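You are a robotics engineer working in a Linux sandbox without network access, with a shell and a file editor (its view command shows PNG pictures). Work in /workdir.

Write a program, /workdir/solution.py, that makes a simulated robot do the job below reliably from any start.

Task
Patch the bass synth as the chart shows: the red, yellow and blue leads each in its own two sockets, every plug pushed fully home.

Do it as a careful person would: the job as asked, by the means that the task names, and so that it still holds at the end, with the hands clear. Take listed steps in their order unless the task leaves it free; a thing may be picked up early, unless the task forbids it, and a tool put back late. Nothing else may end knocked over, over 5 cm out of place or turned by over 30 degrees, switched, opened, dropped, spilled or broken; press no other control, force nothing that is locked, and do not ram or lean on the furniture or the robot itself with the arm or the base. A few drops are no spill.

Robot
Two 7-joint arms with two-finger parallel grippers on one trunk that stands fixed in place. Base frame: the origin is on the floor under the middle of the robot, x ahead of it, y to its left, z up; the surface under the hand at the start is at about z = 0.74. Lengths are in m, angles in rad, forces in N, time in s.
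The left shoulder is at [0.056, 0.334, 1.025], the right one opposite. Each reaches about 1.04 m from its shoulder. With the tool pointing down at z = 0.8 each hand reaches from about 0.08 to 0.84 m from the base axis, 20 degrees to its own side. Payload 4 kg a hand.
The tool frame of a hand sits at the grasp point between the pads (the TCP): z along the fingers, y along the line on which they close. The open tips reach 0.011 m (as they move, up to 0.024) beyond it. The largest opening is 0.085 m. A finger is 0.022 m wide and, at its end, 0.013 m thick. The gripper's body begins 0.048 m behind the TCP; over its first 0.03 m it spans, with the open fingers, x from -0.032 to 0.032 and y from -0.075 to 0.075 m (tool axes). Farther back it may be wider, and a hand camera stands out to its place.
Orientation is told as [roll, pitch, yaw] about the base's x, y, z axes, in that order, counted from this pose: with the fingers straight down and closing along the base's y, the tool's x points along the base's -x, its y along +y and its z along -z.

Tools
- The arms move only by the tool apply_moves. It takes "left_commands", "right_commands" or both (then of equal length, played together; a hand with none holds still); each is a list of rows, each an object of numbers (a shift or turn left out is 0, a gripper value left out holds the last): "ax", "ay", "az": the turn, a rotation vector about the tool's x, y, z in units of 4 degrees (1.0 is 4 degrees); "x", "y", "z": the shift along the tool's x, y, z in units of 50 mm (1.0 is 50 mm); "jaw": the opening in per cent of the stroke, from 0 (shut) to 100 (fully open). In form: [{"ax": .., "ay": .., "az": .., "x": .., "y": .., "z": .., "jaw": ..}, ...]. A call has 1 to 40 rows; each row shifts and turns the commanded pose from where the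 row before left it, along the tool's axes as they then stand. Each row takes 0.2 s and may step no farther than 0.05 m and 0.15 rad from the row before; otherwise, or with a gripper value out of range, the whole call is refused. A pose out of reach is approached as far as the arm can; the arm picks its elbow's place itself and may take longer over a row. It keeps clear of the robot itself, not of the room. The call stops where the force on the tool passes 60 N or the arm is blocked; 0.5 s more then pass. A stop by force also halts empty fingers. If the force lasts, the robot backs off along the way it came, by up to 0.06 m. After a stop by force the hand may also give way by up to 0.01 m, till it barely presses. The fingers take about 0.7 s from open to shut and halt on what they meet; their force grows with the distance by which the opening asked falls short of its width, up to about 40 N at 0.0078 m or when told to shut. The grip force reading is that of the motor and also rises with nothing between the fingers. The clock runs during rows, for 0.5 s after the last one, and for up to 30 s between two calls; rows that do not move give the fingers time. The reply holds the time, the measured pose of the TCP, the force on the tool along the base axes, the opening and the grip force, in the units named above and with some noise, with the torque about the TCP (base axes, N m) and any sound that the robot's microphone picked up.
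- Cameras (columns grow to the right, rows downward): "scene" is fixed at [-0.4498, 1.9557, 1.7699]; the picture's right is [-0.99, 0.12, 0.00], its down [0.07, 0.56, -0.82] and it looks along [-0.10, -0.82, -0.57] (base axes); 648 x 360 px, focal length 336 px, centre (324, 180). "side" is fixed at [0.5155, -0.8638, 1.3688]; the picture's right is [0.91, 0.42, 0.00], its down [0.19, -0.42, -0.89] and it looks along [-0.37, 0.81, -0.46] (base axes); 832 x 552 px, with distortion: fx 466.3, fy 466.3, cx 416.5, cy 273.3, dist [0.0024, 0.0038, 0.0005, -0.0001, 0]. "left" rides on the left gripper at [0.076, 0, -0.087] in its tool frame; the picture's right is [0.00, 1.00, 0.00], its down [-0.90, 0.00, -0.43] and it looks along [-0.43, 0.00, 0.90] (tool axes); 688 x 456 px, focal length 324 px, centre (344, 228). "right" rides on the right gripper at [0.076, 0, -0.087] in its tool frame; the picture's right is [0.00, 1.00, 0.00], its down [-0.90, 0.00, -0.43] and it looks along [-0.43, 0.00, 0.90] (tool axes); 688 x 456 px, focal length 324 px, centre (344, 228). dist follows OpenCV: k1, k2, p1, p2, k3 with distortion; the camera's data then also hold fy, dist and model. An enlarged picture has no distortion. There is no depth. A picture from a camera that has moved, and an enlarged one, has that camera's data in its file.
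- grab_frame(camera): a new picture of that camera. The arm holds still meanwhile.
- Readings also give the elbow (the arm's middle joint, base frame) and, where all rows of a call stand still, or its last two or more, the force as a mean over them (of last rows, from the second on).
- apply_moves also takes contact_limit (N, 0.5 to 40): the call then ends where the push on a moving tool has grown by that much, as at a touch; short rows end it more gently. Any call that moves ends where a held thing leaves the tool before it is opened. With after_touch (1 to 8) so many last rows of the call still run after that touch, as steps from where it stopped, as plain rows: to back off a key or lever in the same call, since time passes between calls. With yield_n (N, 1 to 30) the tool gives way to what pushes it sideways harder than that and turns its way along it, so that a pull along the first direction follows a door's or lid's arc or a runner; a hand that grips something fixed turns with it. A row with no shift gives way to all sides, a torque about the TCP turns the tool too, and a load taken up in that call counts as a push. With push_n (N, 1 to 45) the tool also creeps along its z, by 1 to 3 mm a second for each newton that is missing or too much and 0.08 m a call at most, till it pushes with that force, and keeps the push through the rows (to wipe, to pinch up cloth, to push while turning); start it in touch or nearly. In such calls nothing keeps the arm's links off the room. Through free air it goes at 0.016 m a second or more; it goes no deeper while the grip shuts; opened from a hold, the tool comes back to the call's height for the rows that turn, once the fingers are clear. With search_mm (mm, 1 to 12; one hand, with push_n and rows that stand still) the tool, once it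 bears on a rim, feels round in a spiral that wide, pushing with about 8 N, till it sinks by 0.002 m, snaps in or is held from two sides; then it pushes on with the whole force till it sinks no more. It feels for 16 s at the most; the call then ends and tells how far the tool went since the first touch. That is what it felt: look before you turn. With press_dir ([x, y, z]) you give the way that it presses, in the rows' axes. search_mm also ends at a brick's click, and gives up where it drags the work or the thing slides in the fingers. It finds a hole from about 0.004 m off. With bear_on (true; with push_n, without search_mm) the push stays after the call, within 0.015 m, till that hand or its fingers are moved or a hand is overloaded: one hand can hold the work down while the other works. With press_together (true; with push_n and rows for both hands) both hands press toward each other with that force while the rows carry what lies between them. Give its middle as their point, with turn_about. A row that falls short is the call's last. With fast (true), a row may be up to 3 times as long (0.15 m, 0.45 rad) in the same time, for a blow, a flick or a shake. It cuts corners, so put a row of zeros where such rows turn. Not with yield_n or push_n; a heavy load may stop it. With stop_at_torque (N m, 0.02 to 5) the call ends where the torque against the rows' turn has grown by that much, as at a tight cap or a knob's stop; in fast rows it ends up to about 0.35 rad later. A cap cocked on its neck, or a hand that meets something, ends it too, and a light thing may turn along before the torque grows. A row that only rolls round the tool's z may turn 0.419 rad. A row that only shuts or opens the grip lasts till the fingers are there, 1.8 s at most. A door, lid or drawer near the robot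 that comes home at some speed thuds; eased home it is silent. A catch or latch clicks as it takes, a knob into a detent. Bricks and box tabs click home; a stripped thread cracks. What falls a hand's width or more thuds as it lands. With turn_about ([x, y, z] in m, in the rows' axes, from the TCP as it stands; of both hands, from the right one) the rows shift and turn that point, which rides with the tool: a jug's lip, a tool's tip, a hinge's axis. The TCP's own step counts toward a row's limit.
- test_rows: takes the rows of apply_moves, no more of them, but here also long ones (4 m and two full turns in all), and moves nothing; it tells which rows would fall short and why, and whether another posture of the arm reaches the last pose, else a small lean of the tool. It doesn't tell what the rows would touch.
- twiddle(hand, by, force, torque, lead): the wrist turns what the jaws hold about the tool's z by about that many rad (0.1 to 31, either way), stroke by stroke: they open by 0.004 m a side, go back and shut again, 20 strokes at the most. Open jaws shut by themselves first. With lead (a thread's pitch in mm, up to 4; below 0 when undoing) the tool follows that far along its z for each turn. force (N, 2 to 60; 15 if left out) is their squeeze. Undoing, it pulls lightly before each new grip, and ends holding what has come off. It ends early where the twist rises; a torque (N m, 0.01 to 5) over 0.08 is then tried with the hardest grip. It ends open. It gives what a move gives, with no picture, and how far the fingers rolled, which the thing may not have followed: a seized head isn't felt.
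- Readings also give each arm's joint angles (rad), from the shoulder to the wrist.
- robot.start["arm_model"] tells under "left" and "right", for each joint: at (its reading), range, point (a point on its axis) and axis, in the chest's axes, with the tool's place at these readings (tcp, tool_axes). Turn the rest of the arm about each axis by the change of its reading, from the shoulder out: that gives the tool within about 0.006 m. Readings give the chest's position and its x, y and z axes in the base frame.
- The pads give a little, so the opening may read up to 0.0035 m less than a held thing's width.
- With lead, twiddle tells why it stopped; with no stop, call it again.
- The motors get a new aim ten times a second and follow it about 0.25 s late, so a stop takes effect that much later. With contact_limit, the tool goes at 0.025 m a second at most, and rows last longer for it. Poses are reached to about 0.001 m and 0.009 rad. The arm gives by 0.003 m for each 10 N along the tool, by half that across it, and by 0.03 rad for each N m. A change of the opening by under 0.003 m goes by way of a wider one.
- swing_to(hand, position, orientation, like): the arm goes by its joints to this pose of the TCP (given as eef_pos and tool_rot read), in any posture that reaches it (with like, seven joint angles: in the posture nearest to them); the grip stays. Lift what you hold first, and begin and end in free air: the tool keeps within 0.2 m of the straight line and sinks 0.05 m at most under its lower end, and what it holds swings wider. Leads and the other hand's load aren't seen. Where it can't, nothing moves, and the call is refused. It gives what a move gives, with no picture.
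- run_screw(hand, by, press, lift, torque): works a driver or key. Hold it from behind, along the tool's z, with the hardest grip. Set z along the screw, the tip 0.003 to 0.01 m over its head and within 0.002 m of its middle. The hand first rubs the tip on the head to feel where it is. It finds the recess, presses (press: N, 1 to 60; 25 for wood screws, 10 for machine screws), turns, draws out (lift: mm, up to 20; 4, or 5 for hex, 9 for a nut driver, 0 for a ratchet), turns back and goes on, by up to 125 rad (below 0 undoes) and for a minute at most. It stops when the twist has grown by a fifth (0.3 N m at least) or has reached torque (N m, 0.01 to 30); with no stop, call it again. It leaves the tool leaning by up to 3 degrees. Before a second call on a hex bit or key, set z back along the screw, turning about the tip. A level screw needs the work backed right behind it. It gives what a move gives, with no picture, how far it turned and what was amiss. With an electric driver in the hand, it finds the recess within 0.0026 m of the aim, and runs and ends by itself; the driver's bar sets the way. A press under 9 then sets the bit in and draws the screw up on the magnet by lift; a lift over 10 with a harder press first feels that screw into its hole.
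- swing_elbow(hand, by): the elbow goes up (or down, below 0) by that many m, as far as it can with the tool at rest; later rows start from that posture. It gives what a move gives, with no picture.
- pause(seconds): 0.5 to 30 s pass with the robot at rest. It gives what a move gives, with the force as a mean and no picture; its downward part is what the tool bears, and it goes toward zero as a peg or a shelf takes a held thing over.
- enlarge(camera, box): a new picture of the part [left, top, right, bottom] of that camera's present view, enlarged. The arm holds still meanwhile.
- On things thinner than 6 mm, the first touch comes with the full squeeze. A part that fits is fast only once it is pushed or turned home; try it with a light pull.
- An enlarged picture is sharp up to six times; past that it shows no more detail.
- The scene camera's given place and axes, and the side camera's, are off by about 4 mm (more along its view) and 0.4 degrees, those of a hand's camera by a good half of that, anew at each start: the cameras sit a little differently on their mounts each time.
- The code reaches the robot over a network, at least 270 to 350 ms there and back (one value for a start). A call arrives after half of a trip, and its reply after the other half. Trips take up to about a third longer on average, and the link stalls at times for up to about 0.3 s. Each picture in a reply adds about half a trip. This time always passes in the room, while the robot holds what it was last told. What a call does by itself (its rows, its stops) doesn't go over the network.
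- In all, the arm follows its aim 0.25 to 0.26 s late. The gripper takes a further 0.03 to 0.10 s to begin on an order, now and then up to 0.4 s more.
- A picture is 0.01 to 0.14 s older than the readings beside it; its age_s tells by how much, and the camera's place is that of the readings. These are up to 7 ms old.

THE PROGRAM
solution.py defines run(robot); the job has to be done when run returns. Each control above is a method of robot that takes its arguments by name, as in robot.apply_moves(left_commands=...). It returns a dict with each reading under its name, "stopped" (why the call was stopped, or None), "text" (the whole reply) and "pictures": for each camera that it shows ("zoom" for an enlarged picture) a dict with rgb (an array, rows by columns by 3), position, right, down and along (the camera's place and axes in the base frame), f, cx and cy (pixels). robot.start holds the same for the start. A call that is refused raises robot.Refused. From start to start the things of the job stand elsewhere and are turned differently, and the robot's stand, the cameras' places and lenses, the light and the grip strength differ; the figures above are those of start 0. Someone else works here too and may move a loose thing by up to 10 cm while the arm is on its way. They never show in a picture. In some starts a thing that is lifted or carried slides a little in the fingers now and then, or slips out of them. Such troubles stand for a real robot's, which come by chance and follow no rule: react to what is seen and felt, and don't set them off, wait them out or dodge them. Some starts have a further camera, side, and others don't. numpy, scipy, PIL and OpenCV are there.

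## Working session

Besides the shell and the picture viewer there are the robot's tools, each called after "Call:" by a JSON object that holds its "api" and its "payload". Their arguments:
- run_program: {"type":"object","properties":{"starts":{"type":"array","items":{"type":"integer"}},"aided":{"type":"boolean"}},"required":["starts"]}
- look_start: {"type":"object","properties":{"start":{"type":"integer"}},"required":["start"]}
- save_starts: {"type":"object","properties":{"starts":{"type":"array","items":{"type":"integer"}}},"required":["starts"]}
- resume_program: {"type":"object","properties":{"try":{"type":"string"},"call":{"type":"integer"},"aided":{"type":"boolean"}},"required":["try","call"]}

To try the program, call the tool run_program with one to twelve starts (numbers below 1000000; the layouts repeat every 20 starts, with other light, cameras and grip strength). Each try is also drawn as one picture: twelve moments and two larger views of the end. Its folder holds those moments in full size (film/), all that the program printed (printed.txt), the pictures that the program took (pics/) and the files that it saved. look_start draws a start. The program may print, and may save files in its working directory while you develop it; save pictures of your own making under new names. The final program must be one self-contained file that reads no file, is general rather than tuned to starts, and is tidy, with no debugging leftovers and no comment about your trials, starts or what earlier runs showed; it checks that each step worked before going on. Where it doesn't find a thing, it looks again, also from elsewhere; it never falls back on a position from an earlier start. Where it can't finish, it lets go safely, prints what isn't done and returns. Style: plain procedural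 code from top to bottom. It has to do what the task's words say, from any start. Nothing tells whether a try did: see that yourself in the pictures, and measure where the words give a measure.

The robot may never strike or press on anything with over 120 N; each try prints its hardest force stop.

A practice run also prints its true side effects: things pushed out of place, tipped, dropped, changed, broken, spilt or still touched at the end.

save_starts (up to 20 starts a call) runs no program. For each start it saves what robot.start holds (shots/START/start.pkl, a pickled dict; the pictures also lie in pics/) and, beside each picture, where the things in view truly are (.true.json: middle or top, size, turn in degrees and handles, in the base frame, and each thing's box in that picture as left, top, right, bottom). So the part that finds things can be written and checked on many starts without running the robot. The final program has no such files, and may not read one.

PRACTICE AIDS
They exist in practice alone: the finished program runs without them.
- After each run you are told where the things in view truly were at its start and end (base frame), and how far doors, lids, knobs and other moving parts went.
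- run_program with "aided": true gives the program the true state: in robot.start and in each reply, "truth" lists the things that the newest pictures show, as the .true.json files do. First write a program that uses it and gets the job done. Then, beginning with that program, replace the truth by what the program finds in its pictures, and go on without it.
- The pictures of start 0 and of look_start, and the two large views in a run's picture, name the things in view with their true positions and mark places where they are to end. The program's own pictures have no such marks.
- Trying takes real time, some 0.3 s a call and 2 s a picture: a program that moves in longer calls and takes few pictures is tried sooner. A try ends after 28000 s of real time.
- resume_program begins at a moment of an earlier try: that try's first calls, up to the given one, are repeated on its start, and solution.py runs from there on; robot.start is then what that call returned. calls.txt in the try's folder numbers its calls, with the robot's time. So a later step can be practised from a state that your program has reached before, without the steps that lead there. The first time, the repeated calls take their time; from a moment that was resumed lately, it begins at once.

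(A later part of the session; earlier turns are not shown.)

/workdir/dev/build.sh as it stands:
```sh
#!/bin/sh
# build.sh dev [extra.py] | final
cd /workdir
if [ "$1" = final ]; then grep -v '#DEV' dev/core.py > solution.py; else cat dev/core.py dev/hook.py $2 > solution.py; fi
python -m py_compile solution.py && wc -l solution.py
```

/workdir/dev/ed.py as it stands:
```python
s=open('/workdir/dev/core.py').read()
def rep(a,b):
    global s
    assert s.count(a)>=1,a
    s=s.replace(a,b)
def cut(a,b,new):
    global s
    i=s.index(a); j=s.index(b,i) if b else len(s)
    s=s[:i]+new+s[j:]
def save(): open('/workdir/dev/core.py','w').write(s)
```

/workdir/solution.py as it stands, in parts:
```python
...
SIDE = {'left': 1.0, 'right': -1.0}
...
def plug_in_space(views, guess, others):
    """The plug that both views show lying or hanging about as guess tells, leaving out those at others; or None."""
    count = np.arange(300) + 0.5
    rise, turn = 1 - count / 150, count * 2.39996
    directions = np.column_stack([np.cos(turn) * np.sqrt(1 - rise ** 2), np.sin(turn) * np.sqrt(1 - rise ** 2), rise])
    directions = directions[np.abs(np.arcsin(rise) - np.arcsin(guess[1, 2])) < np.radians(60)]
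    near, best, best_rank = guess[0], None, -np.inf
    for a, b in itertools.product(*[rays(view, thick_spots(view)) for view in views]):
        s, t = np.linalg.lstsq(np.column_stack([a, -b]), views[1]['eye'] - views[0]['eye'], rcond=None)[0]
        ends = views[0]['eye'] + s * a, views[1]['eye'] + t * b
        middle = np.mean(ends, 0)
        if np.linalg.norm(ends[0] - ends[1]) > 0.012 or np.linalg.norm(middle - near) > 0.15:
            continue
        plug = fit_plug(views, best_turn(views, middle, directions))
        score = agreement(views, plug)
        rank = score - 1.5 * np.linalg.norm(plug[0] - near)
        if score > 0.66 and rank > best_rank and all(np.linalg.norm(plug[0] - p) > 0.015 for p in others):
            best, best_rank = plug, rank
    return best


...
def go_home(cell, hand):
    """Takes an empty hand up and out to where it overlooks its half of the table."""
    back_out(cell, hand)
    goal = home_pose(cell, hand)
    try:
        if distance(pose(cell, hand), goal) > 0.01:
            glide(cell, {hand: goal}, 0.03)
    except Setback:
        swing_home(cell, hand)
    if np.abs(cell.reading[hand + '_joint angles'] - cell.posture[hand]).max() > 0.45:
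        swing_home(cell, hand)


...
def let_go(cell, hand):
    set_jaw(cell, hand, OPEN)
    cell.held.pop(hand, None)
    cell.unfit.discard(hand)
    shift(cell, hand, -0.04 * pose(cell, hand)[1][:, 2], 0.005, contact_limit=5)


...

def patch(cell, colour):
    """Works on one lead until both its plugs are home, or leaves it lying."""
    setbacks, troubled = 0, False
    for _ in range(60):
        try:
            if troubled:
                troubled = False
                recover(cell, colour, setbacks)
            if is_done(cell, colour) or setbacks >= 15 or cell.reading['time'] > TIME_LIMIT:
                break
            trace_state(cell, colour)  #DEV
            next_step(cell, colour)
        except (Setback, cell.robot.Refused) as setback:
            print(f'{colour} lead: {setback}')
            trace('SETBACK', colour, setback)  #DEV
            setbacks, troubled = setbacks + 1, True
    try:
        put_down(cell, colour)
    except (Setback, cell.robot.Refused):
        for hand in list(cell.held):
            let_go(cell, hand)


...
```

Call:
{"api": "run_program", "payload": {"starts": [12,17,20,21,24,25,26,27,28,29,30,31], "aided": true}}

```text
start 12: the program ran to its end; ended at 713 s after 329 calls; force stops 0; side effects: none; picture: runs/017_start12/film.png
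truly, at the start (base frame, m): patch lead middle [0.262, 0.062, 0.743]; patch plug middle [0.259, 0.238, 0.747], turned 1.0 degrees; patch plug middle [0.264, -0.114, 0.747], turned 1.0 degrees; patch lead middle [0.369, 0.13, 0.743]; patch plug middle [0.369, 0.306, 0.747], turned 0.0 degrees; patch plug middle [0.37, -0.046, 0.747], turned 0.0 degrees; patch lead middle [0.399, 0.008, 0.743]; patch plug middle [0.406, 0.184, 0.747], turned -2.0 degrees; patch plug middle [0.393, -0.168, 0.747], turned -2.0 degrees; bass synth tone knob middle [0.499, 0.148, 0.805], turned to 200.0 degrees (shut 0.0, open 300.0); bass synth tune knob middle [0.56, 0.144, 0.805], turned to 150.0 degrees (shut 0.0, open 300.0); bass synth decay knob middle [0.495, 0.086, 0.805], turned to 120.0 degrees (shut 0.0, open 300.0); bass synth rate knob middle [0.557, 0.082, 0.805], turned to 90.0 degrees (shut 0.0, open 300.0); diffuser block middle [0.434, -0.327, 0.78], turned -92.0 degrees; diffuser block middle [0.362, -0.326, 0.78], turned -92.0 degrees; bass synth middle [0.531, 0.018, 0.769], turned -93.0 degrees
truly, at the end (base frame, m): patch lead middle [0.501, 0.001, 0.908]; patch plug middle [0.528, 0.016, 0.807], turned 100.0 degrees; patch plug middle [0.482, 0.018, 0.807], turned -33.0 degrees; patch lead middle [0.511, -0.063, 0.906]; patch plug middle [0.479, -0.022, 0.807], turned 96.0 degrees; patch plug middle [0.521, -0.107, 0.807], turned 68.0 degrees; patch lead middle [0.523, -0.072, 0.901]; patch plug middle [0.571, -0.028, 0.807], turned 103.0 degrees; patch plug middle [0.477, -0.064, 0.807], turned 65.0 degrees; diffuser block middle [0.434, -0.327, 0.78], turned -92.0 degrees; diffuser block middle [0.362, -0.326, 0.78], turned -92.0 degrees; diffuser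 block middle [0.506, -0.325, 0.78], turned -93.0 degrees; diffuser block middle [0.434, -0.41, 0.755], turned -93.0 degrees; diffuser block middle [0.29, -0.327, 0.78], turned -86.0 degrees; diffuser block middle [0.362, -0.406, 0.755], turned -90.0 degrees; diffuser block middle [0.506, -0.407, 0.755], turned -91.0 degrees
truly, parts that move: bass synth tone knob turns from 0 (shut) to 300 (open) degrees: 200 at the start, 200 to 200 on the way, 200 at the end; bass synth tune knob turns from 0 (shut) to 300 (open) degrees: 150 at the start, 150 to 150 on the way, 150 at the end; bass synth decay knob turns from 0 (shut) to 300 (open) degrees: 120 at the start, 120 to 120 on the way, 120 at the end; bass synth rate knob turns from 0 (shut) to 300 (open) degrees: 90 at the start, 90 to 90 on the way, 90 at the end
All three leads are patched.

start 17: the program ran to its end; ended at 794 s after 345 calls; force stops 0; side effects: none; picture: runs/017_start17/film.png
truly, at the start (base frame, m): patch lead middle [0.289, -0.097, 0.743]; patch plug middle [0.319, 0.077, 0.747], turned -10.0 degrees; patch plug middle [0.26, -0.27, 0.747], turned -10.0 degrees; patch lead middle [0.352, -0.089, 0.743]; patch plug middle [0.364, 0.087, 0.747], turned -4.0 degrees; patch plug middle [0.339, -0.265, 0.747], turned -4.0 degrees; patch lead middle [0.401, -0.08, 0.743]; patch plug middle [0.41, 0.096, 0.747], turned -3.0 degrees; patch plug middle [0.392, -0.256, 0.747], turned -3.0 degrees; bass synth tone knob middle [0.494, 0.011, 0.805], turned to 200.0 degrees (shut 0.0, open 300.0); bass synth decay knob middle [0.494, -0.051, 0.805], turned to 120.0 degrees (shut 0.0, open 300.0); diffuser block middle [0.506, -0.475, 0.78], turned -93.0 degrees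; bass synth tune knob middle [0.556, 0.011, 0.805], turned to 150.0 degrees (shut 0.0, open 300.0); diffuser block middle [0.434, -0.477, 0.78], turned -92.0 degrees; bass synth rate knob middle [0.556, -0.051, 0.805], turned to 90.0 degrees (shut 0.0, open 300.0); diffuser block middle [0.578, -0.48, 0.78], turned -94.0 degrees
truly, at the end (base frame, m): patch lead middle [0.509, -0.132, 0.908]; patch plug middle [0.484, -0.118, 0.807], turned 127.0 degrees; patch plug middle [0.53, -0.119, 0.807], turned 58.0 degrees; patch lead middle [0.522, -0.205, 0.906]; patch plug middle [0.484, -0.159, 0.807], turned 150.0 degrees; patch plug middle [0.53, -0.242, 0.807], turned 64.0 degrees; patch lead middle [0.533, -0.163, 0.905]; patch plug middle [0.576, -0.16, 0.807], turned 62.0 degrees; patch plug middle [0.484, -0.201, 0.807], turned 73.0 degrees; diffuser block middle [0.434, -0.477, 0.78], turned -92.0 degrees; diffuser block middle [0.362, -0.476, 0.78], turned -92.0 degrees; demo tin middle [0.395, 0.39, 0.748], turned -90.0 degrees; diffuser block middle [0.506, -0.475, 0.78], turned -93.0 degrees; strap lock box middle [0.485, 0.39, 0.749], turned -86.0 degrees; harmonica box middle [0.31, 0.39, 0.751], turned -93.0 degrees; diffuser block middle [0.29, -0.477, 0.78], turned -86.0 degrees
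truly, parts that move: bass synth tone knob turns from 0 (shut) to 300 (open) degrees: 200 at the start, 200 to 200 on the way, 200 at the end; bass synth decay knob turns from 0 (shut) to 300 (open) degrees: 120 at the start, 120 to 120 on the way, 120 at the end; bass synth tune knob turns from 0 (shut) to 300 (open) degrees: 150 at the start, 150 to 150 on the way, 150 at the end; bass synth rate knob turns from 0 (shut) to 300 (open) degrees: 90 at the start, 90 to 90 on the way, 90 at the end
All three leads are patched.

start 20: the program ran to its end; ended at 871 s after 379 calls; force stops 0; side effects: none; picture: runs/017_start20/film.png
truly, at the start (base frame, m): patch lead middle [0.293, 0.153, 0.743]; patch plug middle [0.258, 0.326, 0.747], turned 11.0 degrees; patch plug middle [0.329, -0.019, 0.747], turned 11.0 degrees; patch lead middle [0.349, 0.017, 0.743]; patch plug middle [0.329, 0.192, 0.747], turned 7.0 degrees; patch plug middle [0.369, -0.158, 0.747], turned 7.0 degrees; patch lead middle [0.413, 0.15, 0.743]; patch plug middle [0.439, 0.324, 0.747], turned -9.0 degrees; patch plug middle [0.386, -0.024, 0.747], turned -9.0 degrees; diffuser block middle [0.506, -0.325, 0.78], turned -93.0 degrees; bass synth middle [0.52, 0.05, 0.769], turned -88.0 degrees; diffuser block middle [0.578, -0.33, 0.78], turned -94.0 degrees; bass synth tone knob middle [0.477, 0.177, 0.805], turned to 200.0 degrees (shut 0.0, open 300.0); diffuser block middle [0.434, -0.327, 0.78], turned -92.0 degrees; bass synth tune knob middle [0.539, 0.179, 0.805], turned to 150.0 degrees (shut 0.0, open 300.0); bass synth rate knob middle [0.541, 0.117, 0.805], turned to 90.0 degrees (shut 0.0, open 300.0)
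truly, at the end (base frame, m): patch lead middle [0.49, 0.032, 0.908]; patch plug middle [0.517, 0.048, 0.807], turned 100.0 degrees; patch plug middle [0.471, 0.047, 0.807], turned -36.0 degrees; patch lead middle [0.503, -0.042, 0.906]; patch plug middle [0.473, 0.006, 0.807], turned 102.0 degrees; patch plug middle [0.521, -0.075, 0.807], turned 61.0 degrees; patch lead middle [0.537, -0.035, 0.897]; patch plug middle [0.474, -0.035, 0.807], turned -177.0 degrees; patch plug middle [0.565, 0.009, 0.807], turned 25.0 degrees; diffuser block middle [0.434, -0.327, 0.78], turned -92.0 degrees; diffuser block middle [0.362, -0.326, 0.78], turned -92.0 degrees; diffuser block middle [0.506, -0.325, 0.78], turned -93.0 degrees; diffuser block middle [0.434, -0.41, 0.755], turned -93.0 degrees; diffuser block middle [0.29, -0.327, 0.78], turned -86.0 degrees; diffuser block middle [0.362, -0.406, 0.755], turned -90.0 degrees; diffuser block middle [0.506, -0.407, 0.755], turned -91.0 degrees
truly, parts that move: bass synth tone knob turns from 0 (shut) to 300 (open) degrees: 200 at the start, 200 to 200 on the way, 200 at the end; bass synth tune knob turns from 0 (shut) to 300 (open) degrees: 150 at the start, 150 to 150 on the way, 150 at the end; bass synth rate knob turns from 0 (shut) to 300 (open) degrees: 90 at the start, 90 to 90 on the way, 90 at the end; bass synth decay knob turns from 0 (shut) to 300 (open) degrees: 120 at the start, 120 to 120 on the way, 120 at the end
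blue lead: the blue plug has slipped out of the fingers
All three leads are patched.

start 21: the program ran to its end; ended at 969 s after 431 calls; force stops 0; side effects: none; picture: runs/017_start21/film.png
truly, at the start (base frame, m): patch lead middle [0.278, -0.031, 0.743]; patch plug middle [0.268, 0.145, 0.747], turned 3.0 degrees; patch plug middle [0.289, -0.206, 0.747], turned 3.0 degrees; patch lead middle [0.33, 0.001, 0.743]; patch plug middle [0.332, 0.177, 0.747], turned -1.0 degrees; patch plug middle [0.329, -0.175, 0.747], turned -1.0 degrees; patch lead middle [0.41, -0.031, 0.743]; patch plug middle [0.418, 0.145, 0.747], turned -3.0 degrees; patch plug middle [0.402, -0.207, 0.747], turned -3.0 degrees; bass synth tone knob middle [0.529, 0.167, 0.805], turned to 200.0 degrees (shut 0.0, open 300.0); bass synth decay knob middle [0.519, 0.106, 0.805], turned to 120.0 degrees (shut 0.0, open 300.0); bass synth tune knob middle [0.59, 0.157, 0.805], turned to 150.0 degrees (shut 0.0, open 300.0); bass synth rate knob middle [0.58, 0.096, 0.805], turned to 90.0 degrees (shut 0.0, open 300.0); bass synth middle [0.548, 0.034, 0.769], turned -99.0 degrees; diffuser block middle [0.434, -0.377, 0.78], turned -92.0 degrees; diffuser block middle [0.506, -0.375, 0.78], turned -93.0 degrees
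truly, at the end (base frame, m): patch lead middle [0.512, 0.018, 0.905]; patch plug middle [0.545, 0.033, 0.807], turned 102.0 degrees; patch plug middle [0.499, 0.04, 0.807], turned -21.0 degrees; patch lead middle [0.524, -0.051, 0.905]; patch plug middle [0.493, -0.001, 0.807], turned 87.0 degrees; patch plug middle [0.526, -0.089, 0.807], turned 86.0 degrees; patch lead middle [0.538, -0.05, 0.903]; patch plug middle [0.584, -0.015, 0.807], turned 102.0 degrees; patch plug middle [0.487, -0.041, 0.807], turned 57.0 degrees; diffuser block middle [0.434, -0.377, 0.78], turned -92.0 degrees; diffuser block middle [0.362, -0.376, 0.78], turned -92.0 degrees; diffuser block middle [0.506, -0.375, 0.78], turned -93.0 degrees; diffuser block middle [0.29, -0.377, 0.78], turned -86.0 degrees; diffuser block middle [0.434, -0.46, 0.755], turned -93.0 degrees; diffuser block middle [0.362, -0.456, 0.755], turned -90.0 degrees; diffuser block middle [0.578, -0.38, 0.78], turned -94.0 degrees
truly, parts that move: bass synth tone knob turns from 0 (shut) to 300 (open) degrees: 200 at the start, 200 to 200 on the way, 200 at the end; bass synth decay knob turns from 0 (shut) to 300 (open) degrees: 120 at the start, 120 to 120 on the way, 120 at the end; bass synth tune knob turns from 0 (shut) to 300 (open) degrees: 150 at the start, 150 to 150 on the way, 150 at the end; bass synth rate knob turns from 0 (shut) to 300 (open) degrees: 90 at the start, 90 to 90 on the way, 90 at the end
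blue lead: a plug has slipped out of the fingers
yellow lead: the yellow plug has slid in the fingers
All three leads are patched.

start 24: the program ran to its end; ended at 933 s after 410 calls; force stops 0; side effects: none; picture: runs/017_start24/film.png
truly, at the start (base frame, m): patch lead middle [0.364, 0.142, 0.743]; patch plug middle [0.394, 0.316, 0.747], turned -10.0 degrees; patch plug middle [0.333, -0.031, 0.747], turned -10.0 degrees; patch lead middle [0.371, -0.035, 0.743]; patch plug middle [0.382, 0.141, 0.747], turned -4.0 degrees; patch plug middle [0.359, -0.21, 0.747], turned -4.0 degrees; patch lead middle [0.442, 0.008, 0.743]; patch plug middle [0.447, 0.184, 0.747], turned -2.0 degrees; patch plug middle [0.437, -0.168, 0.747], turned -2.0 degrees; bass synth tone knob middle [0.537, 0.134, 0.805], turned to 200.0 degrees (shut 0.0, open 300.0); bass synth decay knob middle [0.532, 0.072, 0.805], turned to 120.0 degrees (shut 0.0, open 300.0); bass synth tune knob middle [0.599, 0.129, 0.805], turned to 150.0 degrees (shut 0.0, open 300.0); bass synth rate knob middle [0.594, 0.067, 0.805], turned to 90.0 degrees (shut 0.0, open 300.0); diffuser block middle [0.412, -0.376, 0.78], turned -92.0 degrees; diffuser block middle [0.484, -0.377, 0.78], turned -92.0 degrees; diffuser block middle [0.34, -0.377, 0.78], turned -86.0 degrees
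truly, at the end (base frame, m): patch lead middle [0.543, 0.0, 0.91]; patch plug middle [0.563, 0.001, 0.807], turned 25.0 degrees; patch plug middle [0.517, 0.005, 0.807], turned 15.0 degrees; patch lead middle [0.539, -0.072, 0.907]; patch plug middle [0.514, -0.036, 0.807], turned 89.0 degrees; patch plug middle [0.553, -0.121, 0.807], turned 76.0 degrees; patch lead middle [0.572, -0.06, 0.903]; patch plug middle [0.606, -0.043, 0.807], turned 121.0 degrees; patch plug middle [0.51, -0.077, 0.807], turned 60.0 degrees; diffuser block middle [0.412, -0.376, 0.78], turned -92.0 degrees; diffuser block middle [0.484, -0.377, 0.78], turned -92.0 degrees; diffuser block middle [0.34, -0.377, 0.78], turned -86.0 degrees; diffuser block middle [0.556, -0.375, 0.78], turned -93.0 degrees; diffuser block middle [0.412, -0.455, 0.755], turned -90.0 degrees; diffuser block middle [0.484, -0.46, 0.755], turned -93.0 degrees; diffuser block middle [0.34, -0.457, 0.755], turned -91.0 degrees
truly, parts that move: bass synth tone knob turns from 0 (shut) to 300 (open) degrees: 200 at the start, 200 to 200 on the way, 200 at the end; bass synth decay knob turns from 0 (shut) to 300 (open) degrees: 120 at the start, 120 to 120 on the way, 120 at the end; bass synth tune knob turns from 0 (shut) to 300 (open) degrees: 150 at the start, 150 to 150 on the way, 150 at the end; bass synth rate knob turns from 0 (shut) to 300 (open) degrees: 90 at the start, 90 to 90 on the way, 90 at the end
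blue lead: a plug has slipped out of the fingers
All three leads are patched.

start 25: the program ran to its end; ended at 940 s after 426 calls; force stops 0; side effects: none; picture: runs/017_start25/film.png
truly, at the start (base frame, m): patch lead middle [0.36, -0.071, 0.743]; patch plug middle [0.358, 0.105, 0.747], turned 1.0 degrees; patch plug middle [0.363, -0.247, 0.747], turned 1.0 degrees; patch lead middle [0.503, 0.055, 0.743]; patch plug middle [0.496, 0.231, 0.747], turned 2.0 degrees; patch plug middle [0.51, -0.121, 0.747], turned 2.0 degrees; patch lead middle [0.448, 0.015, 0.743]; patch plug middle [0.446, 0.191, 0.747], turned 1.0 degrees; patch plug middle [0.451, -0.161, 0.747], turned 1.0 degrees; bass synth tone knob middle [0.584, 0.109, 0.805], turned to 200.0 degrees (shut 0.0, open 300.0); bass synth tune knob middle [0.646, 0.107, 0.805], turned to 150.0 degrees (shut 0.0, open 300.0); bass synth decay knob middle [0.583, 0.047, 0.805], turned to 120.0 degrees (shut 0.0, open 300.0); bass synth rate knob middle [0.645, 0.045, 0.805], turned to 90.0 degrees (shut 0.0, open 300.0); bass synth middle [0.621, -0.02, 0.769], turned -91.0 degrees; strap lock box middle [0.535, 0.44, 0.749], turned -86.0 degrees; demo tin middle [0.445, 0.44, 0.748], turned -90.0 degrees
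truly, at the end (base frame, m): patch lead middle [0.588, -0.042, 0.905]; patch plug middle [0.618, -0.022, 0.807], turned 114.0 degrees; patch plug middle [0.572, -0.021, 0.807], turned -8.0 degrees; patch lead middle [0.596, -0.111, 0.906]; patch plug middle [0.571, -0.062, 0.807], turned 91.0 degrees; patch plug middle [0.616, -0.145, 0.807], turned 65.0 degrees; patch lead middle [0.613, -0.104, 0.902]; patch plug middle [0.664, -0.064, 0.807], turned 91.0 degrees; patch plug middle [0.571, -0.103, 0.807], turned -6.0 degrees; diffuser block middle [0.412, -0.426, 0.78], turned -92.0 degrees; diffuser block middle [0.484, -0.427, 0.78], turned -92.0 degrees; diffuser block middle [0.34, -0.427, 0.78], turned -86.0 degrees; demo tin middle [0.445, 0.44, 0.748], turned -90.0 degrees; diffuser block middle [0.556, -0.425, 0.78], turned -93.0 degrees; harmonica box middle [0.36, 0.44, 0.751], turned -93.0 degrees; strap lock box middle [0.535, 0.44, 0.749], turned -86.0 degrees
truly, parts that move: bass synth tone knob turns from 0 (shut) to 300 (open) degrees: 200 at the start, 200 to 200 on the way, 200 at the end; bass synth tune knob turns from 0 (shut) to 300 (open) degrees: 150 at the start, 150 to 150 on the way, 150 at the end; bass synth decay knob turns from 0 (shut) to 300 (open) degrees: 120 at the start, 120 to 120 on the way, 120 at the end; bass synth rate knob turns from 0 (shut) to 300 (open) degrees: 90 at the start, 90 to 90 on the way, 90 at the end
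blue lead: a plug has slipped out of the fingers
yellow lead: the yellow plug could not be taken
red lead: the sockets are not where they were
All three leads are patched.

start 26: the program ran to its end; ended at 819 s after 383 calls; force stops 0; side effects: none; picture: runs/017_start26/film.png
truly, at the start (base frame, m): patch lead middle [0.333, -0.035, 0.743]; patch plug middle [0.344, 0.141, 0.747], turned -3.0 degrees; patch plug middle [0.323, -0.21, 0.747], turned -3.0 degrees; patch lead middle [0.405, -0.062, 0.743]; patch plug middle [0.413, 0.113, 0.747], turned -3.0 degrees; patch plug middle [0.397, -0.238, 0.747], turned -3.0 degrees; patch lead middle [0.476, 0.001, 0.743]; patch plug middle [0.475, 0.177, 0.747], turned 0.0 degrees; patch plug middle [0.477, -0.174, 0.747], turned 0.0 degrees; bass synth tone knob middle [0.548, 0.112, 0.805], turned to 200.0 degrees (shut 0.0, open 300.0); bass synth decay knob middle [0.551, 0.05, 0.805], turned to 120.0 degrees (shut 0.0, open 300.0); diffuser block middle [0.484, -0.427, 0.78], turned -92.0 degrees; diffuser block middle [0.556, -0.425, 0.78], turned -93.0 degrees; bass synth tune knob middle [0.61, 0.115, 0.805], turned to 150.0 degrees (shut 0.0, open 300.0); diffuser block middle [0.412, -0.426, 0.78], turned -92.0 degrees; bass synth rate knob middle [0.612, 0.053, 0.805], turned to 90.0 degrees (shut 0.0, open 300.0)
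truly, at the end (base frame, m): patch lead middle [0.564, -0.033, 0.908]; patch plug middle [0.591, -0.016, 0.807], turned 95.0 degrees; patch plug middle [0.544, -0.018, 0.807], turned -28.0 degrees; patch lead middle [0.578, -0.11, 0.904]; patch plug middle [0.546, -0.059, 0.807], turned 104.0 degrees; patch plug middle [0.596, -0.139, 0.807], turned 64.0 degrees; patch lead middle [0.604, -0.073, 0.905]; patch plug middle [0.638, -0.055, 0.807], turned 105.0 degrees; patch plug middle [0.548, -0.1, 0.807], turned 72.0 degrees; diffuser block middle [0.412, -0.426, 0.78], turned -92.0 degrees; diffuser block middle [0.484, -0.427, 0.78], turned -92.0 degrees; diffuser block middle [0.34, -0.427, 0.78], turned -86.0 degrees; diffuser block middle [0.556, -0.425, 0.78], turned -93.0 degrees; demo tin middle [0.445, 0.44, 0.748], turned -90.0 degrees; harmonica box middle [0.36, 0.44, 0.751], turned -93.0 degrees; diffuser block middle [0.412, -0.505, 0.755], turned -90.0 degrees
truly, parts that move: bass synth tone knob turns from 0 (shut) to 300 (open) degrees: 200 at the start, 200 to 200 on the way, 200 at the end; bass synth decay knob turns from 0 (shut) to 300 (open) degrees: 120 at the start, 120 to 120 on the way, 120 at the end; bass synth tune knob turns from 0 (shut) to 300 (open) degrees: 150 at the start, 150 to 150 on the way, 150 at the end; bass synth rate knob turns from 0 (shut) to 300 (open) degrees: 90 at the start, 90 to 90 on the way, 90 at the end
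blue lead: the sockets are not where they were
yellow lead: a plug has slipped out of the fingers
All three leads are patched.

start 27: the program ran to its end; ended at 1032 s after 478 calls; force stops 0; side effects: none; picture: runs/017_start27/film.png
truly, at the start (base frame, m): patch lead middle [0.399, 0.006, 0.743]; patch plug middle [0.375, 0.18, 0.747], turned -172.0 degrees; patch plug middle [0.422, -0.169, 0.747], turned 8.0 degrees; patch lead middle [0.414, 0.096, 0.745]; patch plug middle [0.444, 0.269, 0.746], turned 169.0 degrees; patch plug middle [0.38, -0.076, 0.747], turned -8.0 degrees; patch lead middle [0.488, 0.065, 0.743]; patch plug middle [0.482, 0.241, 0.747], turned 2.0 degrees; patch plug middle [0.494, -0.111, 0.747], turned 2.0 degrees; diffuser block middle [0.462, -0.326, 0.78], turned -92.0 degrees; diffuser block middle [0.534, -0.327, 0.78], turned -92.0 degrees; diffuser block middle [0.39, -0.327, 0.78], turned -86.0 degrees; diffuser block middle [0.606, -0.325, 0.78], turned -93.0 degrees; diffuser block middle [0.678, -0.33, 0.78], turned -94.0 degrees; diffuser block middle [0.462, -0.405, 0.755], turned -90.0 degrees; diffuser block middle [0.534, -0.41, 0.755], turned -93.0 degrees
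truly, at the end (base frame, m): patch lead middle [0.617, 0.019, 0.904]; patch plug middle [0.641, 0.037, 0.807], turned 119.0 degrees; patch plug middle [0.595, 0.046, 0.807], turned -15.0 degrees; patch lead middle [0.616, -0.029, 0.905]; patch plug middle [0.588, 0.006, 0.807], turned 86.0 degrees; patch plug middle [0.617, -0.084, 0.807], turned 72.0 degrees; patch lead middle [0.621, -0.022, 0.907]; patch plug middle [0.678, -0.012, 0.807], turned 69.0 degrees; patch plug middle [0.579, -0.035, 0.807], turned 94.0 degrees; diffuser block middle [0.39, -0.327, 0.78], turned -86.0 degrees; diffuser block middle [0.462, -0.326, 0.78], turned -92.0 degrees; diffuser block middle [0.534, -0.327, 0.78], turned -92.0 degrees; diffuser block middle [0.39, -0.407, 0.755], turned -91.0 degrees; diffuser block middle [0.462, -0.405, 0.755], turned -90.0 degrees; diffuser block middle [0.534, -0.41, 0.755], turned -93.0 degrees; diffuser block middle [0.606, -0.325, 0.78], turned -93.0 degrees
truly, parts that move: bass synth tone knob turns from 0 (shut) to 300 (open) degrees: 200 at the start, 200 to 200 on the way, 200 at the end; bass synth rate knob turns from 0 (shut) to 300 (open) degrees: 90 at the start, 90 to 90 on the way, 90 at the end; bass synth decay knob turns from 0 (shut) to 300 (open) degrees: 120 at the start, 120 to 120 on the way, 120 at the end; bass synth tune knob turns from 0 (shut) to 300 (open) degrees: 150 at the start, 150 to 150 on the way, 150 at the end
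blue lead: the blue plug could not be taken
red lead: the red plug has slid in the fingers
red lead: something is in the way
All three leads are patched.

start 28: the program ran to its end; ended at 1035 s after 444 calls; force stops 0; side effects: none; picture: runs/017_start28/film.png
truly, at the start (base frame, m): patch lead middle [0.294, 0.021, 0.743]; patch plug middle [0.282, 0.196, 0.747], turned 4.0 degrees; patch plug middle [0.306, -0.155, 0.747], turned 4.0 degrees; patch lead middle [0.359, -0.036, 0.743]; patch plug middle [0.353, 0.14, 0.747], turned 2.0 degrees; patch plug middle [0.365, -0.212, 0.747], turned 2.0 degrees; patch lead middle [0.427, 0.021, 0.743]; patch plug middle [0.426, 0.197, 0.747], turned 0.0 degrees; patch plug middle [0.427, -0.155, 0.747], turned 0.0 degrees; bass synth tone knob middle [0.49, 0.129, 0.805], turned to 200.0 degrees (shut 0.0, open 300.0); bass synth decay knob middle [0.493, 0.067, 0.805], turned to 120.0 degrees (shut 0.0, open 300.0); bass synth tune knob middle [0.552, 0.132, 0.805], turned to 150.0 degrees (shut 0.0, open 300.0); diffuser block middle [0.506, -0.375, 0.78], turned -93.0 degrees; diffuser block middle [0.434, -0.377, 0.78], turned -92.0 degrees; diffuser block middle [0.578, -0.38, 0.78], turned -94.0 degrees; bass synth rate knob middle [0.555, 0.07, 0.805], turned to 90.0 degrees (shut 0.0, open 300.0)
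truly, at the end (base frame, m): patch lead middle [0.518, -0.015, 0.908]; patch plug middle [0.534, 0.001, 0.807], turned 126.0 degrees; patch plug middle [0.488, -0.002, 0.807], turned -12.0 degrees; patch lead middle [0.526, -0.095, 0.902]; patch plug middle [0.49, -0.042, 0.807], turned 107.0 degrees; patch plug middle [0.54, -0.122, 0.807], turned 45.0 degrees; patch lead middle [0.533, -0.047, 0.905]; patch plug middle [0.582, -0.038, 0.807], turned 97.0 degrees; patch plug middle [0.492, -0.084, 0.807], turned 64.0 degrees; diffuser block middle [0.434, -0.377, 0.78], turned -92.0 degrees; diffuser block middle [0.362, -0.376, 0.78], turned -92.0 degrees; diffuser block middle [0.506, -0.375, 0.78], turned -93.0 degrees; diffuser block middle [0.29, -0.377, 0.78], turned -86.0 degrees; diffuser block middle [0.434, -0.46, 0.755], turned -93.0 degrees; diffuser block middle [0.578, -0.38, 0.78], turned -94.0 degrees; diffuser block middle [0.362, -0.456, 0.755], turned -90.0 degrees
truly, parts that move: bass synth tone knob turns from 0 (shut) to 300 (open) degrees: 200 at the start, 200 to 200 on the way, 200 at the end; bass synth decay knob turns from 0 (shut) to 300 (open) degrees: 120 at the start, 120 to 120 on the way, 120 at the end; bass synth tune knob turns from 0 (shut) to 300 (open) degrees: 150 at the start, 150 to 150 on the way, 150 at the end; bass synth rate knob turns from 0 (shut) to 300 (open) degrees: 90 at the start, 90 to 90 on the way, 90 at the end
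yellow lead: a plug has slipped out of the fingers
red lead: a plug has slipped out of the fingers
All three leads are patched.

start 29: the program ran to its end; ended at 930 s after 420 calls; force stops 0; side effects: none; picture: runs/017_start29/film.png
truly, at the start (base frame, m): patch lead middle [0.371, 0.039, 0.743]; patch plug middle [0.384, 0.215, 0.747], turned -4.0 degrees; patch plug middle [0.357, -0.136, 0.747], turned -4.0 degrees; patch lead middle [0.398, -0.063, 0.743]; patch plug middle [0.418, 0.112, 0.747], turned -7.0 degrees; patch plug middle [0.378, -0.238, 0.747], turned -7.0 degrees; patch lead middle [0.492, 0.078, 0.743]; patch plug middle [0.532, 0.25, 0.747], turned -13.0 degrees; patch plug middle [0.453, -0.093, 0.747], turned -13.0 degrees; bass synth tone knob middle [0.593, 0.127, 0.805], turned to 200.0 degrees (shut 0.0, open 300.0); bass synth decay knob middle [0.582, 0.066, 0.805], turned to 120.0 degrees (shut 0.0, open 300.0); bass synth tune knob middle [0.654, 0.116, 0.805], turned to 150.0 degrees (shut 0.0, open 300.0); bass synth rate knob middle [0.643, 0.055, 0.805], turned to 90.0 degrees (shut 0.0, open 300.0); bass synth middle [0.609, -0.006, 0.769], turned -101.0 degrees; diffuser block middle [0.484, -0.427, 0.78], turned -92.0 degrees; diffuser block middle [0.556, -0.425, 0.78], turned -93.0 degrees
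truly, at the end (base frame, m): patch lead middle [0.555, -0.019, 0.894]; patch plug middle [0.606, -0.007, 0.807], turned 88.0 degrees; patch plug middle [0.56, 0.001, 0.807], turned -117.0 degrees; patch lead middle [0.58, -0.08, 0.906]; patch plug middle [0.553, -0.039, 0.807], turned 90.0 degrees; patch plug middle [0.583, -0.128, 0.807], turned 58.0 degrees; patch lead middle [0.589, -0.08, 0.906]; patch plug middle [0.643, -0.056, 0.807], turned 106.0 degrees; patch plug middle [0.545, -0.079, 0.807], turned 61.0 degrees; diffuser block middle [0.412, -0.426, 0.78], turned -92.0 degrees; diffuser block middle [0.484, -0.427, 0.78], turned -92.0 degrees; diffuser block middle [0.34, -0.427, 0.78], turned -86.0 degrees; diffuser block middle [0.556, -0.425, 0.78], turned -93.0 degrees; demo tin middle [0.445, 0.44, 0.748], turned -90.0 degrees; harmonica box middle [0.36, 0.44, 0.751], turned -93.0 degrees; diffuser block middle [0.412, -0.506, 0.755], turned -90.0 degrees
truly, parts that move: bass synth tone knob turns from 0 (shut) to 300 (open) degrees: 200 at the start, 200 to 200 on the way, 200 at the end; bass synth decay knob turns from 0 (shut) to 300 (open) degrees: 120 at the start, 120 to 120 on the way, 120 at the end; bass synth tune knob turns from 0 (shut) to 300 (open) degrees: 150 at the start, 150 to 150 on the way, 150 at the end; bass synth rate knob turns from 0 (shut) to 300 (open) degrees: 90 at the start, 90 to 90 on the way, 90 at the end
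blue lead: a plug has slipped out of the fingers
yellow lead: the sockets are not where they were
red lead: a plug has slipped out of the fingers
All three leads are patched.

start 30: the program ran to its end; ended at 949 s after 441 calls; force stops 0; side effects: none; picture: runs/017_start30/film.png
truly, at the start (base frame, m): patch lead middle [0.388, 0.09, 0.743]; patch plug middle [0.416, 0.264, 0.747], turned -9.0 degrees; patch plug middle [0.359, -0.084, 0.747], turned -9.0 degrees; patch lead middle [0.451, -0.01, 0.743]; patch plug middle [0.461, 0.166, 0.747], turned -4.0 degrees; patch plug middle [0.44, -0.185, 0.747], turned -4.0 degrees; patch lead middle [0.487, 0.004, 0.743]; patch plug middle [0.5, 0.179, 0.747], turned -4.0 degrees; patch plug middle [0.474, -0.172, 0.747], turned -4.0 degrees; bass synth tone knob middle [0.591, 0.164, 0.805], turned to 200.0 degrees (shut 0.0, open 300.0); bass synth decay knob middle [0.599, 0.102, 0.805], turned to 120.0 degrees (shut 0.0, open 300.0); bass synth tune knob middle [0.653, 0.172, 0.805], turned to 150.0 degrees (shut 0.0, open 300.0); bass synth rate knob middle [0.661, 0.11, 0.805], turned to 90.0 degrees (shut 0.0, open 300.0); diffuser block middle [0.462, -0.376, 0.78], turned -92.0 degrees; diffuser block middle [0.39, -0.377, 0.78], turned -86.0 degrees; bass synth middle [0.647, 0.042, 0.769], turned -83.0 degrees
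truly, at the end (base frame, m): patch lead middle [0.621, 0.021, 0.908]; patch plug middle [0.645, 0.04, 0.807], turned 93.0 degrees; patch plug middle [0.599, 0.034, 0.807], turned -16.0 degrees; patch lead middle [0.644, -0.036, 0.903]; patch plug middle [0.604, -0.007, 0.807], turned 83.0 degrees; patch plug middle [0.661, -0.082, 0.807], turned 74.0 degrees; patch lead middle [0.641, -0.034, 0.902]; patch plug middle [0.696, 0.005, 0.807], turned 92.0 degrees; patch plug middle [0.61, -0.048, 0.807], turned -55.0 degrees; diffuser block middle [0.39, -0.377, 0.78], turned -86.0 degrees; diffuser block middle [0.462, -0.376, 0.78], turned -92.0 degrees; diffuser block middle [0.534, -0.377, 0.78], turned -92.0 degrees; diffuser block middle [0.39, -0.457, 0.755], turned -91.0 degrees; diffuser block middle [0.462, -0.455, 0.755], turned -90.0 degrees; diffuser block middle [0.606, -0.375, 0.78], turned -93.0 degrees; harmonica box middle [0.41, 0.49, 0.751], turned -93.0 degrees
truly, parts that move: bass synth tone knob turns from 0 (shut) to 300 (open) degrees: 200 at the start, 200 to 200 on the way, 200 at the end; bass synth decay knob turns from 0 (shut) to 300 (open) degrees: 120 at the start, 120 to 120 on the way, 120 at the end; bass synth tune knob turns from 0 (shut) to 300 (open) degrees: 150 at the start, 150 to 150 on the way, 150 at the end; bass synth rate knob turns from 0 (shut) to 300 (open) degrees: 90 at the start, 90 to 90 on the way, 90 at the end
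blue lead: the blue plug has slid in the fingers
yellow lead: a plug has slipped out of the fingers
All three leads are patched.

start 31: the program ran to its end; ended at 1054 s after 459 calls; force stops 0; side effects: none; picture: runs/017_start31/film.png
truly, at the start (base frame, m): patch lead middle [0.302, 0.051, 0.743]; patch plug middle [0.322, 0.226, 0.747], turned -7.0 degrees; patch plug middle [0.282, -0.124, 0.747], turned -7.0 degrees; patch lead middle [0.365, -0.039, 0.743]; patch plug middle [0.358, 0.137, 0.747], turned 2.0 degrees; patch plug middle [0.371, -0.215, 0.747], turned 2.0 degrees; patch lead middle [0.42, -0.025, 0.743]; patch plug middle [0.401, 0.15, 0.747], turned 6.0 degrees; patch plug middle [0.438, -0.2, 0.747], turned 6.0 degrees; bass synth tone knob middle [0.541, 0.115, 0.805], turned to 200.0 degrees (shut 0.0, open 300.0); diffuser block middle [0.506, -0.375, 0.78], turned -93.0 degrees; diffuser block middle [0.434, -0.377, 0.78], turned -92.0 degrees; bass synth decay knob middle [0.534, 0.054, 0.805], turned to 120.0 degrees (shut 0.0, open 300.0); diffuser block middle [0.578, -0.38, 0.78], turned -94.0 degrees; bass synth tune knob middle [0.603, 0.108, 0.805], turned to 150.0 degrees (shut 0.0, open 300.0); diffuser block middle [0.362, -0.376, 0.78], turned -92.0 degrees
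truly, at the end (base frame, m): patch lead middle [0.541, -0.042, 0.902]; patch plug middle [0.563, -0.018, 0.807], turned 104.0 degrees; patch plug middle [0.517, -0.013, 0.807], turned -12.0 degrees; patch lead middle [0.538, -0.109, 0.905]; patch plug middle [0.512, -0.053, 0.807], turned 102.0 degrees; patch plug middle [0.548, -0.14, 0.807], turned 52.0 degrees; patch lead middle [0.554, -0.099, 0.904]; patch plug middle [0.604, -0.064, 0.807], turned 109.0 degrees; patch plug middle [0.507, -0.094, 0.807], turned 61.0 degrees; diffuser block middle [0.434, -0.377, 0.78], turned -92.0 degrees; diffuser block middle [0.362, -0.376, 0.78], turned -92.0 degrees; diffuser block middle [0.506, -0.375, 0.78], turned -93.0 degrees; diffuser block middle [0.29, -0.377, 0.78], turned -86.0 degrees; diffuser block middle [0.434, -0.46, 0.755], turned -93.0 degrees; diffuser block middle [0.578, -0.38, 0.78], turned -94.0 degrees; diffuser block middle [0.362, -0.456, 0.755], turned -90.0 degrees
truly, parts that move: bass synth tone knob turns from 0 (shut) to 300 (open) degrees: 200 at the start, 200 to 200 on the way, 200 at the end; bass synth decay knob turns from 0 (shut) to 300 (open) degrees: 120 at the start, 120 to 120 on the way, 120 at the end; bass synth tune knob turns from 0 (shut) to 300 (open) degrees: 150 at the start, 150 to 150 on the way, 150 at the end; bass synth rate knob turns from 0 (shut) to 300 (open) degrees: 90 at the start, 90 to 90 on the way, 90 at the end
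yellow lead: a plug has slipped out of the fingers
red lead: a plug has slipped out of the fingers
All three leads are patched.
```

```bash
cd /workdir && python - <<'EOF'
import re,glob,numpy as np
for r in sorted(glob.glob('runs/017_start*')):
    L=open(r+'/log.txt').read().split('\n'); big=[]; stops=[]
    for l in L:
        if l.startswith('~'):
            who=l.split()[2]
            fs=[np.linalg.norm(eval(f)) for f in re.findall(r'F(\[[^\]]*\])',l)]
            if not re.search('push_home|relax|unplug|find_opening',who) and max(fs)>5: big.append(f"{l.split()[1]}{who[:26]}:{max(fs):.0f}")
            if 'STOP' in l and not re.search('push_home|close_on|shift<find_op',who): stops.append(l.split()[1]+who[:26])
    allf=max(np.linalg.norm(eval(f)) for l in L if l.startswith('~') for f in re.findall(r'F(\[[^\]]*\])',l))
    print(r[5:],'steps',sum(l.startswith('== ') for l in L),'maxF %.0f'%allf,'thud',sum('thud' in l for l in L),big[:4],stops[:4])
EOF
grep -h "INJECT\|SETBACK\|^== " runs/017_start27/log.txt | cut -c1-110 | tail -14; grep -h "^synth" runs/017_start*/log.txt
```

```text
017_start12 steps 14 maxF 19 thud 0 [] []
017_start17 steps 14 maxF 22 thud 0 [] []
017_start20 steps 16 maxF 20 thud 1 [] []
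017_start21 steps 20 maxF 22 thud 0 [] []
017_start24 steps 18 maxF 21 thud 0 [] []
017_start25 steps 18 maxF 21 thud 0 [] []
017_start26 steps 17 maxF 21 thud 0 [] []
017_start27 steps 21 maxF 20 thud 1 ['#380travel<glide<glide:7'] ['#379travel<glide<glide']
017_start28 steps 20 maxF 22 thud 0 [] []
017_start29 steps 19 maxF 20 thud 1 [] []
017_start30 steps 18 maxF 22 thud 0 [] []
017_start31 steps 20 maxF 21 thud 1 [] []
== step #260 t=550 yellow held (right) unfit () seated (1, 10, 9) doubtful ()
== step #287 t=596 red held () unfit () seated (1, 10, 9, 7) doubtful ()
== step #304 t=624 red held (left) unfit () seated (1, 10, 9, 7) doubtful ()
== step #321 t=676 red held (left, right) unfit () seated (1, 10, 9, 7) doubtful ()
== step #356 t=746 red held (right) unfit () seated (1, 10, 9, 7, 4) doubtful ()
INJECT red second
INJECT slip right
SETBACK red the red plug has slid in the fingers
== step #365 t=763 red held (right) unfit (right) seated (1, 10, 9, 7, 4) doubtful ()
SETBACK red something is in the way
== step #389 t=830 red held (right, left) unfit (right) seated (1, 10, 9, 7) doubtful ()
== step #395 t=852 red held (left) unfit () seated (1, 10, 9, 7) doubtful ()
== step #411 t=886 red held (left, right) unfit () seated (1, 10, 9, 7) doubtful ()
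== step #442 t=950 red held (right) unfit () seated (1, 10, 9, 7, 4) doubtful ()
synth [0.5261, 0.0113, 0.7971, -0.0599] [526.1, 11.3, -0.9, -59.9] (0, 12)
synth [0.5295, -0.1187, 0.7957, -0.0021] [529.5, -118.7, -2.3, -2.1] (0, 12)
synth [0.5154, 0.0483, 0.8007, 0.0292] [515.4, 48.3, 2.7, 29.2] (0, 12)
synth [0.5507, 0.0306, 0.7972, -0.161] [550.7, 30.6, -0.8, -161.0] (0, 12)
synth [0.5645, 0.0003, 0.7983, -0.085] [564.5, 0.3, 0.3, -85.0] (0, 12)
synth [0.6165, -0.0221, 0.8028, -0.0176] [616.5, -22.1, 4.8, -17.6] (0, 12)
synth [0.6192, -0.0227, 0.798, -0.0211] [21.3, 58.8, -1.1, -123.9] (0, 8)
synth [0.5907, -0.0159, 0.8012, 0.0405] [590.7, -15.9, 3.2, 40.5] (0, 12)
synth [0.5902, -0.0156, 0.7983, 0.0453] [18.6, 60.7, -0.3, -120.6] (0, 9)
synth [0.6402, 0.0355, 0.8003, -0.1954] [640.2, 35.5, 2.3, -195.4] (0, 12)
synth [0.5326, -0.0017, 0.7955, 0.0566] [532.6, -1.7, -2.5, 56.6] (0, 12)
synth [0.6046, -0.0071, 0.7983, -0.1853] [604.6, -7.1, 0.3, -185.3] (0, 12)
synth [0.6054, -0.0079, 0.7987, -0.1847] [19.1, 59.7, 0.3, -120.0] (0, 6)
synth [0.645, 0.0354, 0.7954, 0.1283] [645.0, 35.4, -2.6, 128.3] (0, 12)
synth [0.5591, -0.0196, 0.8023, -0.1144] [559.1, -19.6, 4.3, -114.4] (0, 12)
```

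```bash
cd /workdir && python - <<'EOF'
exec(open('dev/ed.py').read())
rep("np.arcsin(guess[1, 2]))", "np.arcsin(np.clip(guess[1, 2], -1, 1)))")
rep('''def patch(cell, colour):''', '''def withdraw(cell):
    """Lets go of what is still held and clears both hands away, as far as that can be done."""
    for hand in SIDE:
        try:
            if hand in cell.held:
                let_go(cell, hand)
            go_home(cell, hand)
        except (Setback, cell.robot.Refused) as setback:
            print(f'{hand} hand: {setback}')


def patch(cell, colour):''')
rep("""    except (Setback, cell.robot.Refused):
        for hand in list(cell.held):
            let_go(cell, hand)
""", """    except (Setback, cell.robot.Refused) as setback:
        print(f'{colour} lead: {setback}')
    withdraw(cell)
""")
rep("""        except Setback:
            pass
        go_home(cell, hand)
""", """        except (Setback, cell.robot.Refused) as setback:
            print(f'{hand} hand: {setback}')
        withdraw(cell)
""")
save()
EOF
sh dev/build.sh final && python -m pyflakes solution.py 2>&1 | head; awk 'length>130{print FILENAME": "FNR": "length}' solution.py; grep -n "trace\|DEV\|truth" solution.py; python - <<'EOF'
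import ast,re
src=open('/workdir/solution.py').read(); t=ast.parse(src)
names=[n.name for n in t.body if isinstance(n,ast.FunctionDef)]
for n in t.body:
    if isinstance(n,ast.Assign):
        for x in ast.walk(n.targets[0]):
            if isinstance(x,ast.Name): names.append(x.id)
print('unused:',[n for n in names if len(re.findall(r'\b'+n+r'\b',src))<2], 'dupes:',[n for n in set(names) if names.count(n)>1])
EOF
cp solution.py dev/final_v1.py
```

```text
1317 solution.py
python3.13: No module named pyflakes
solution.py: 270: 144
solution.py: 431: 131
solution.py: 460: 134
solution.py: 1294: 135
unused: ['run'] dupes: []
```

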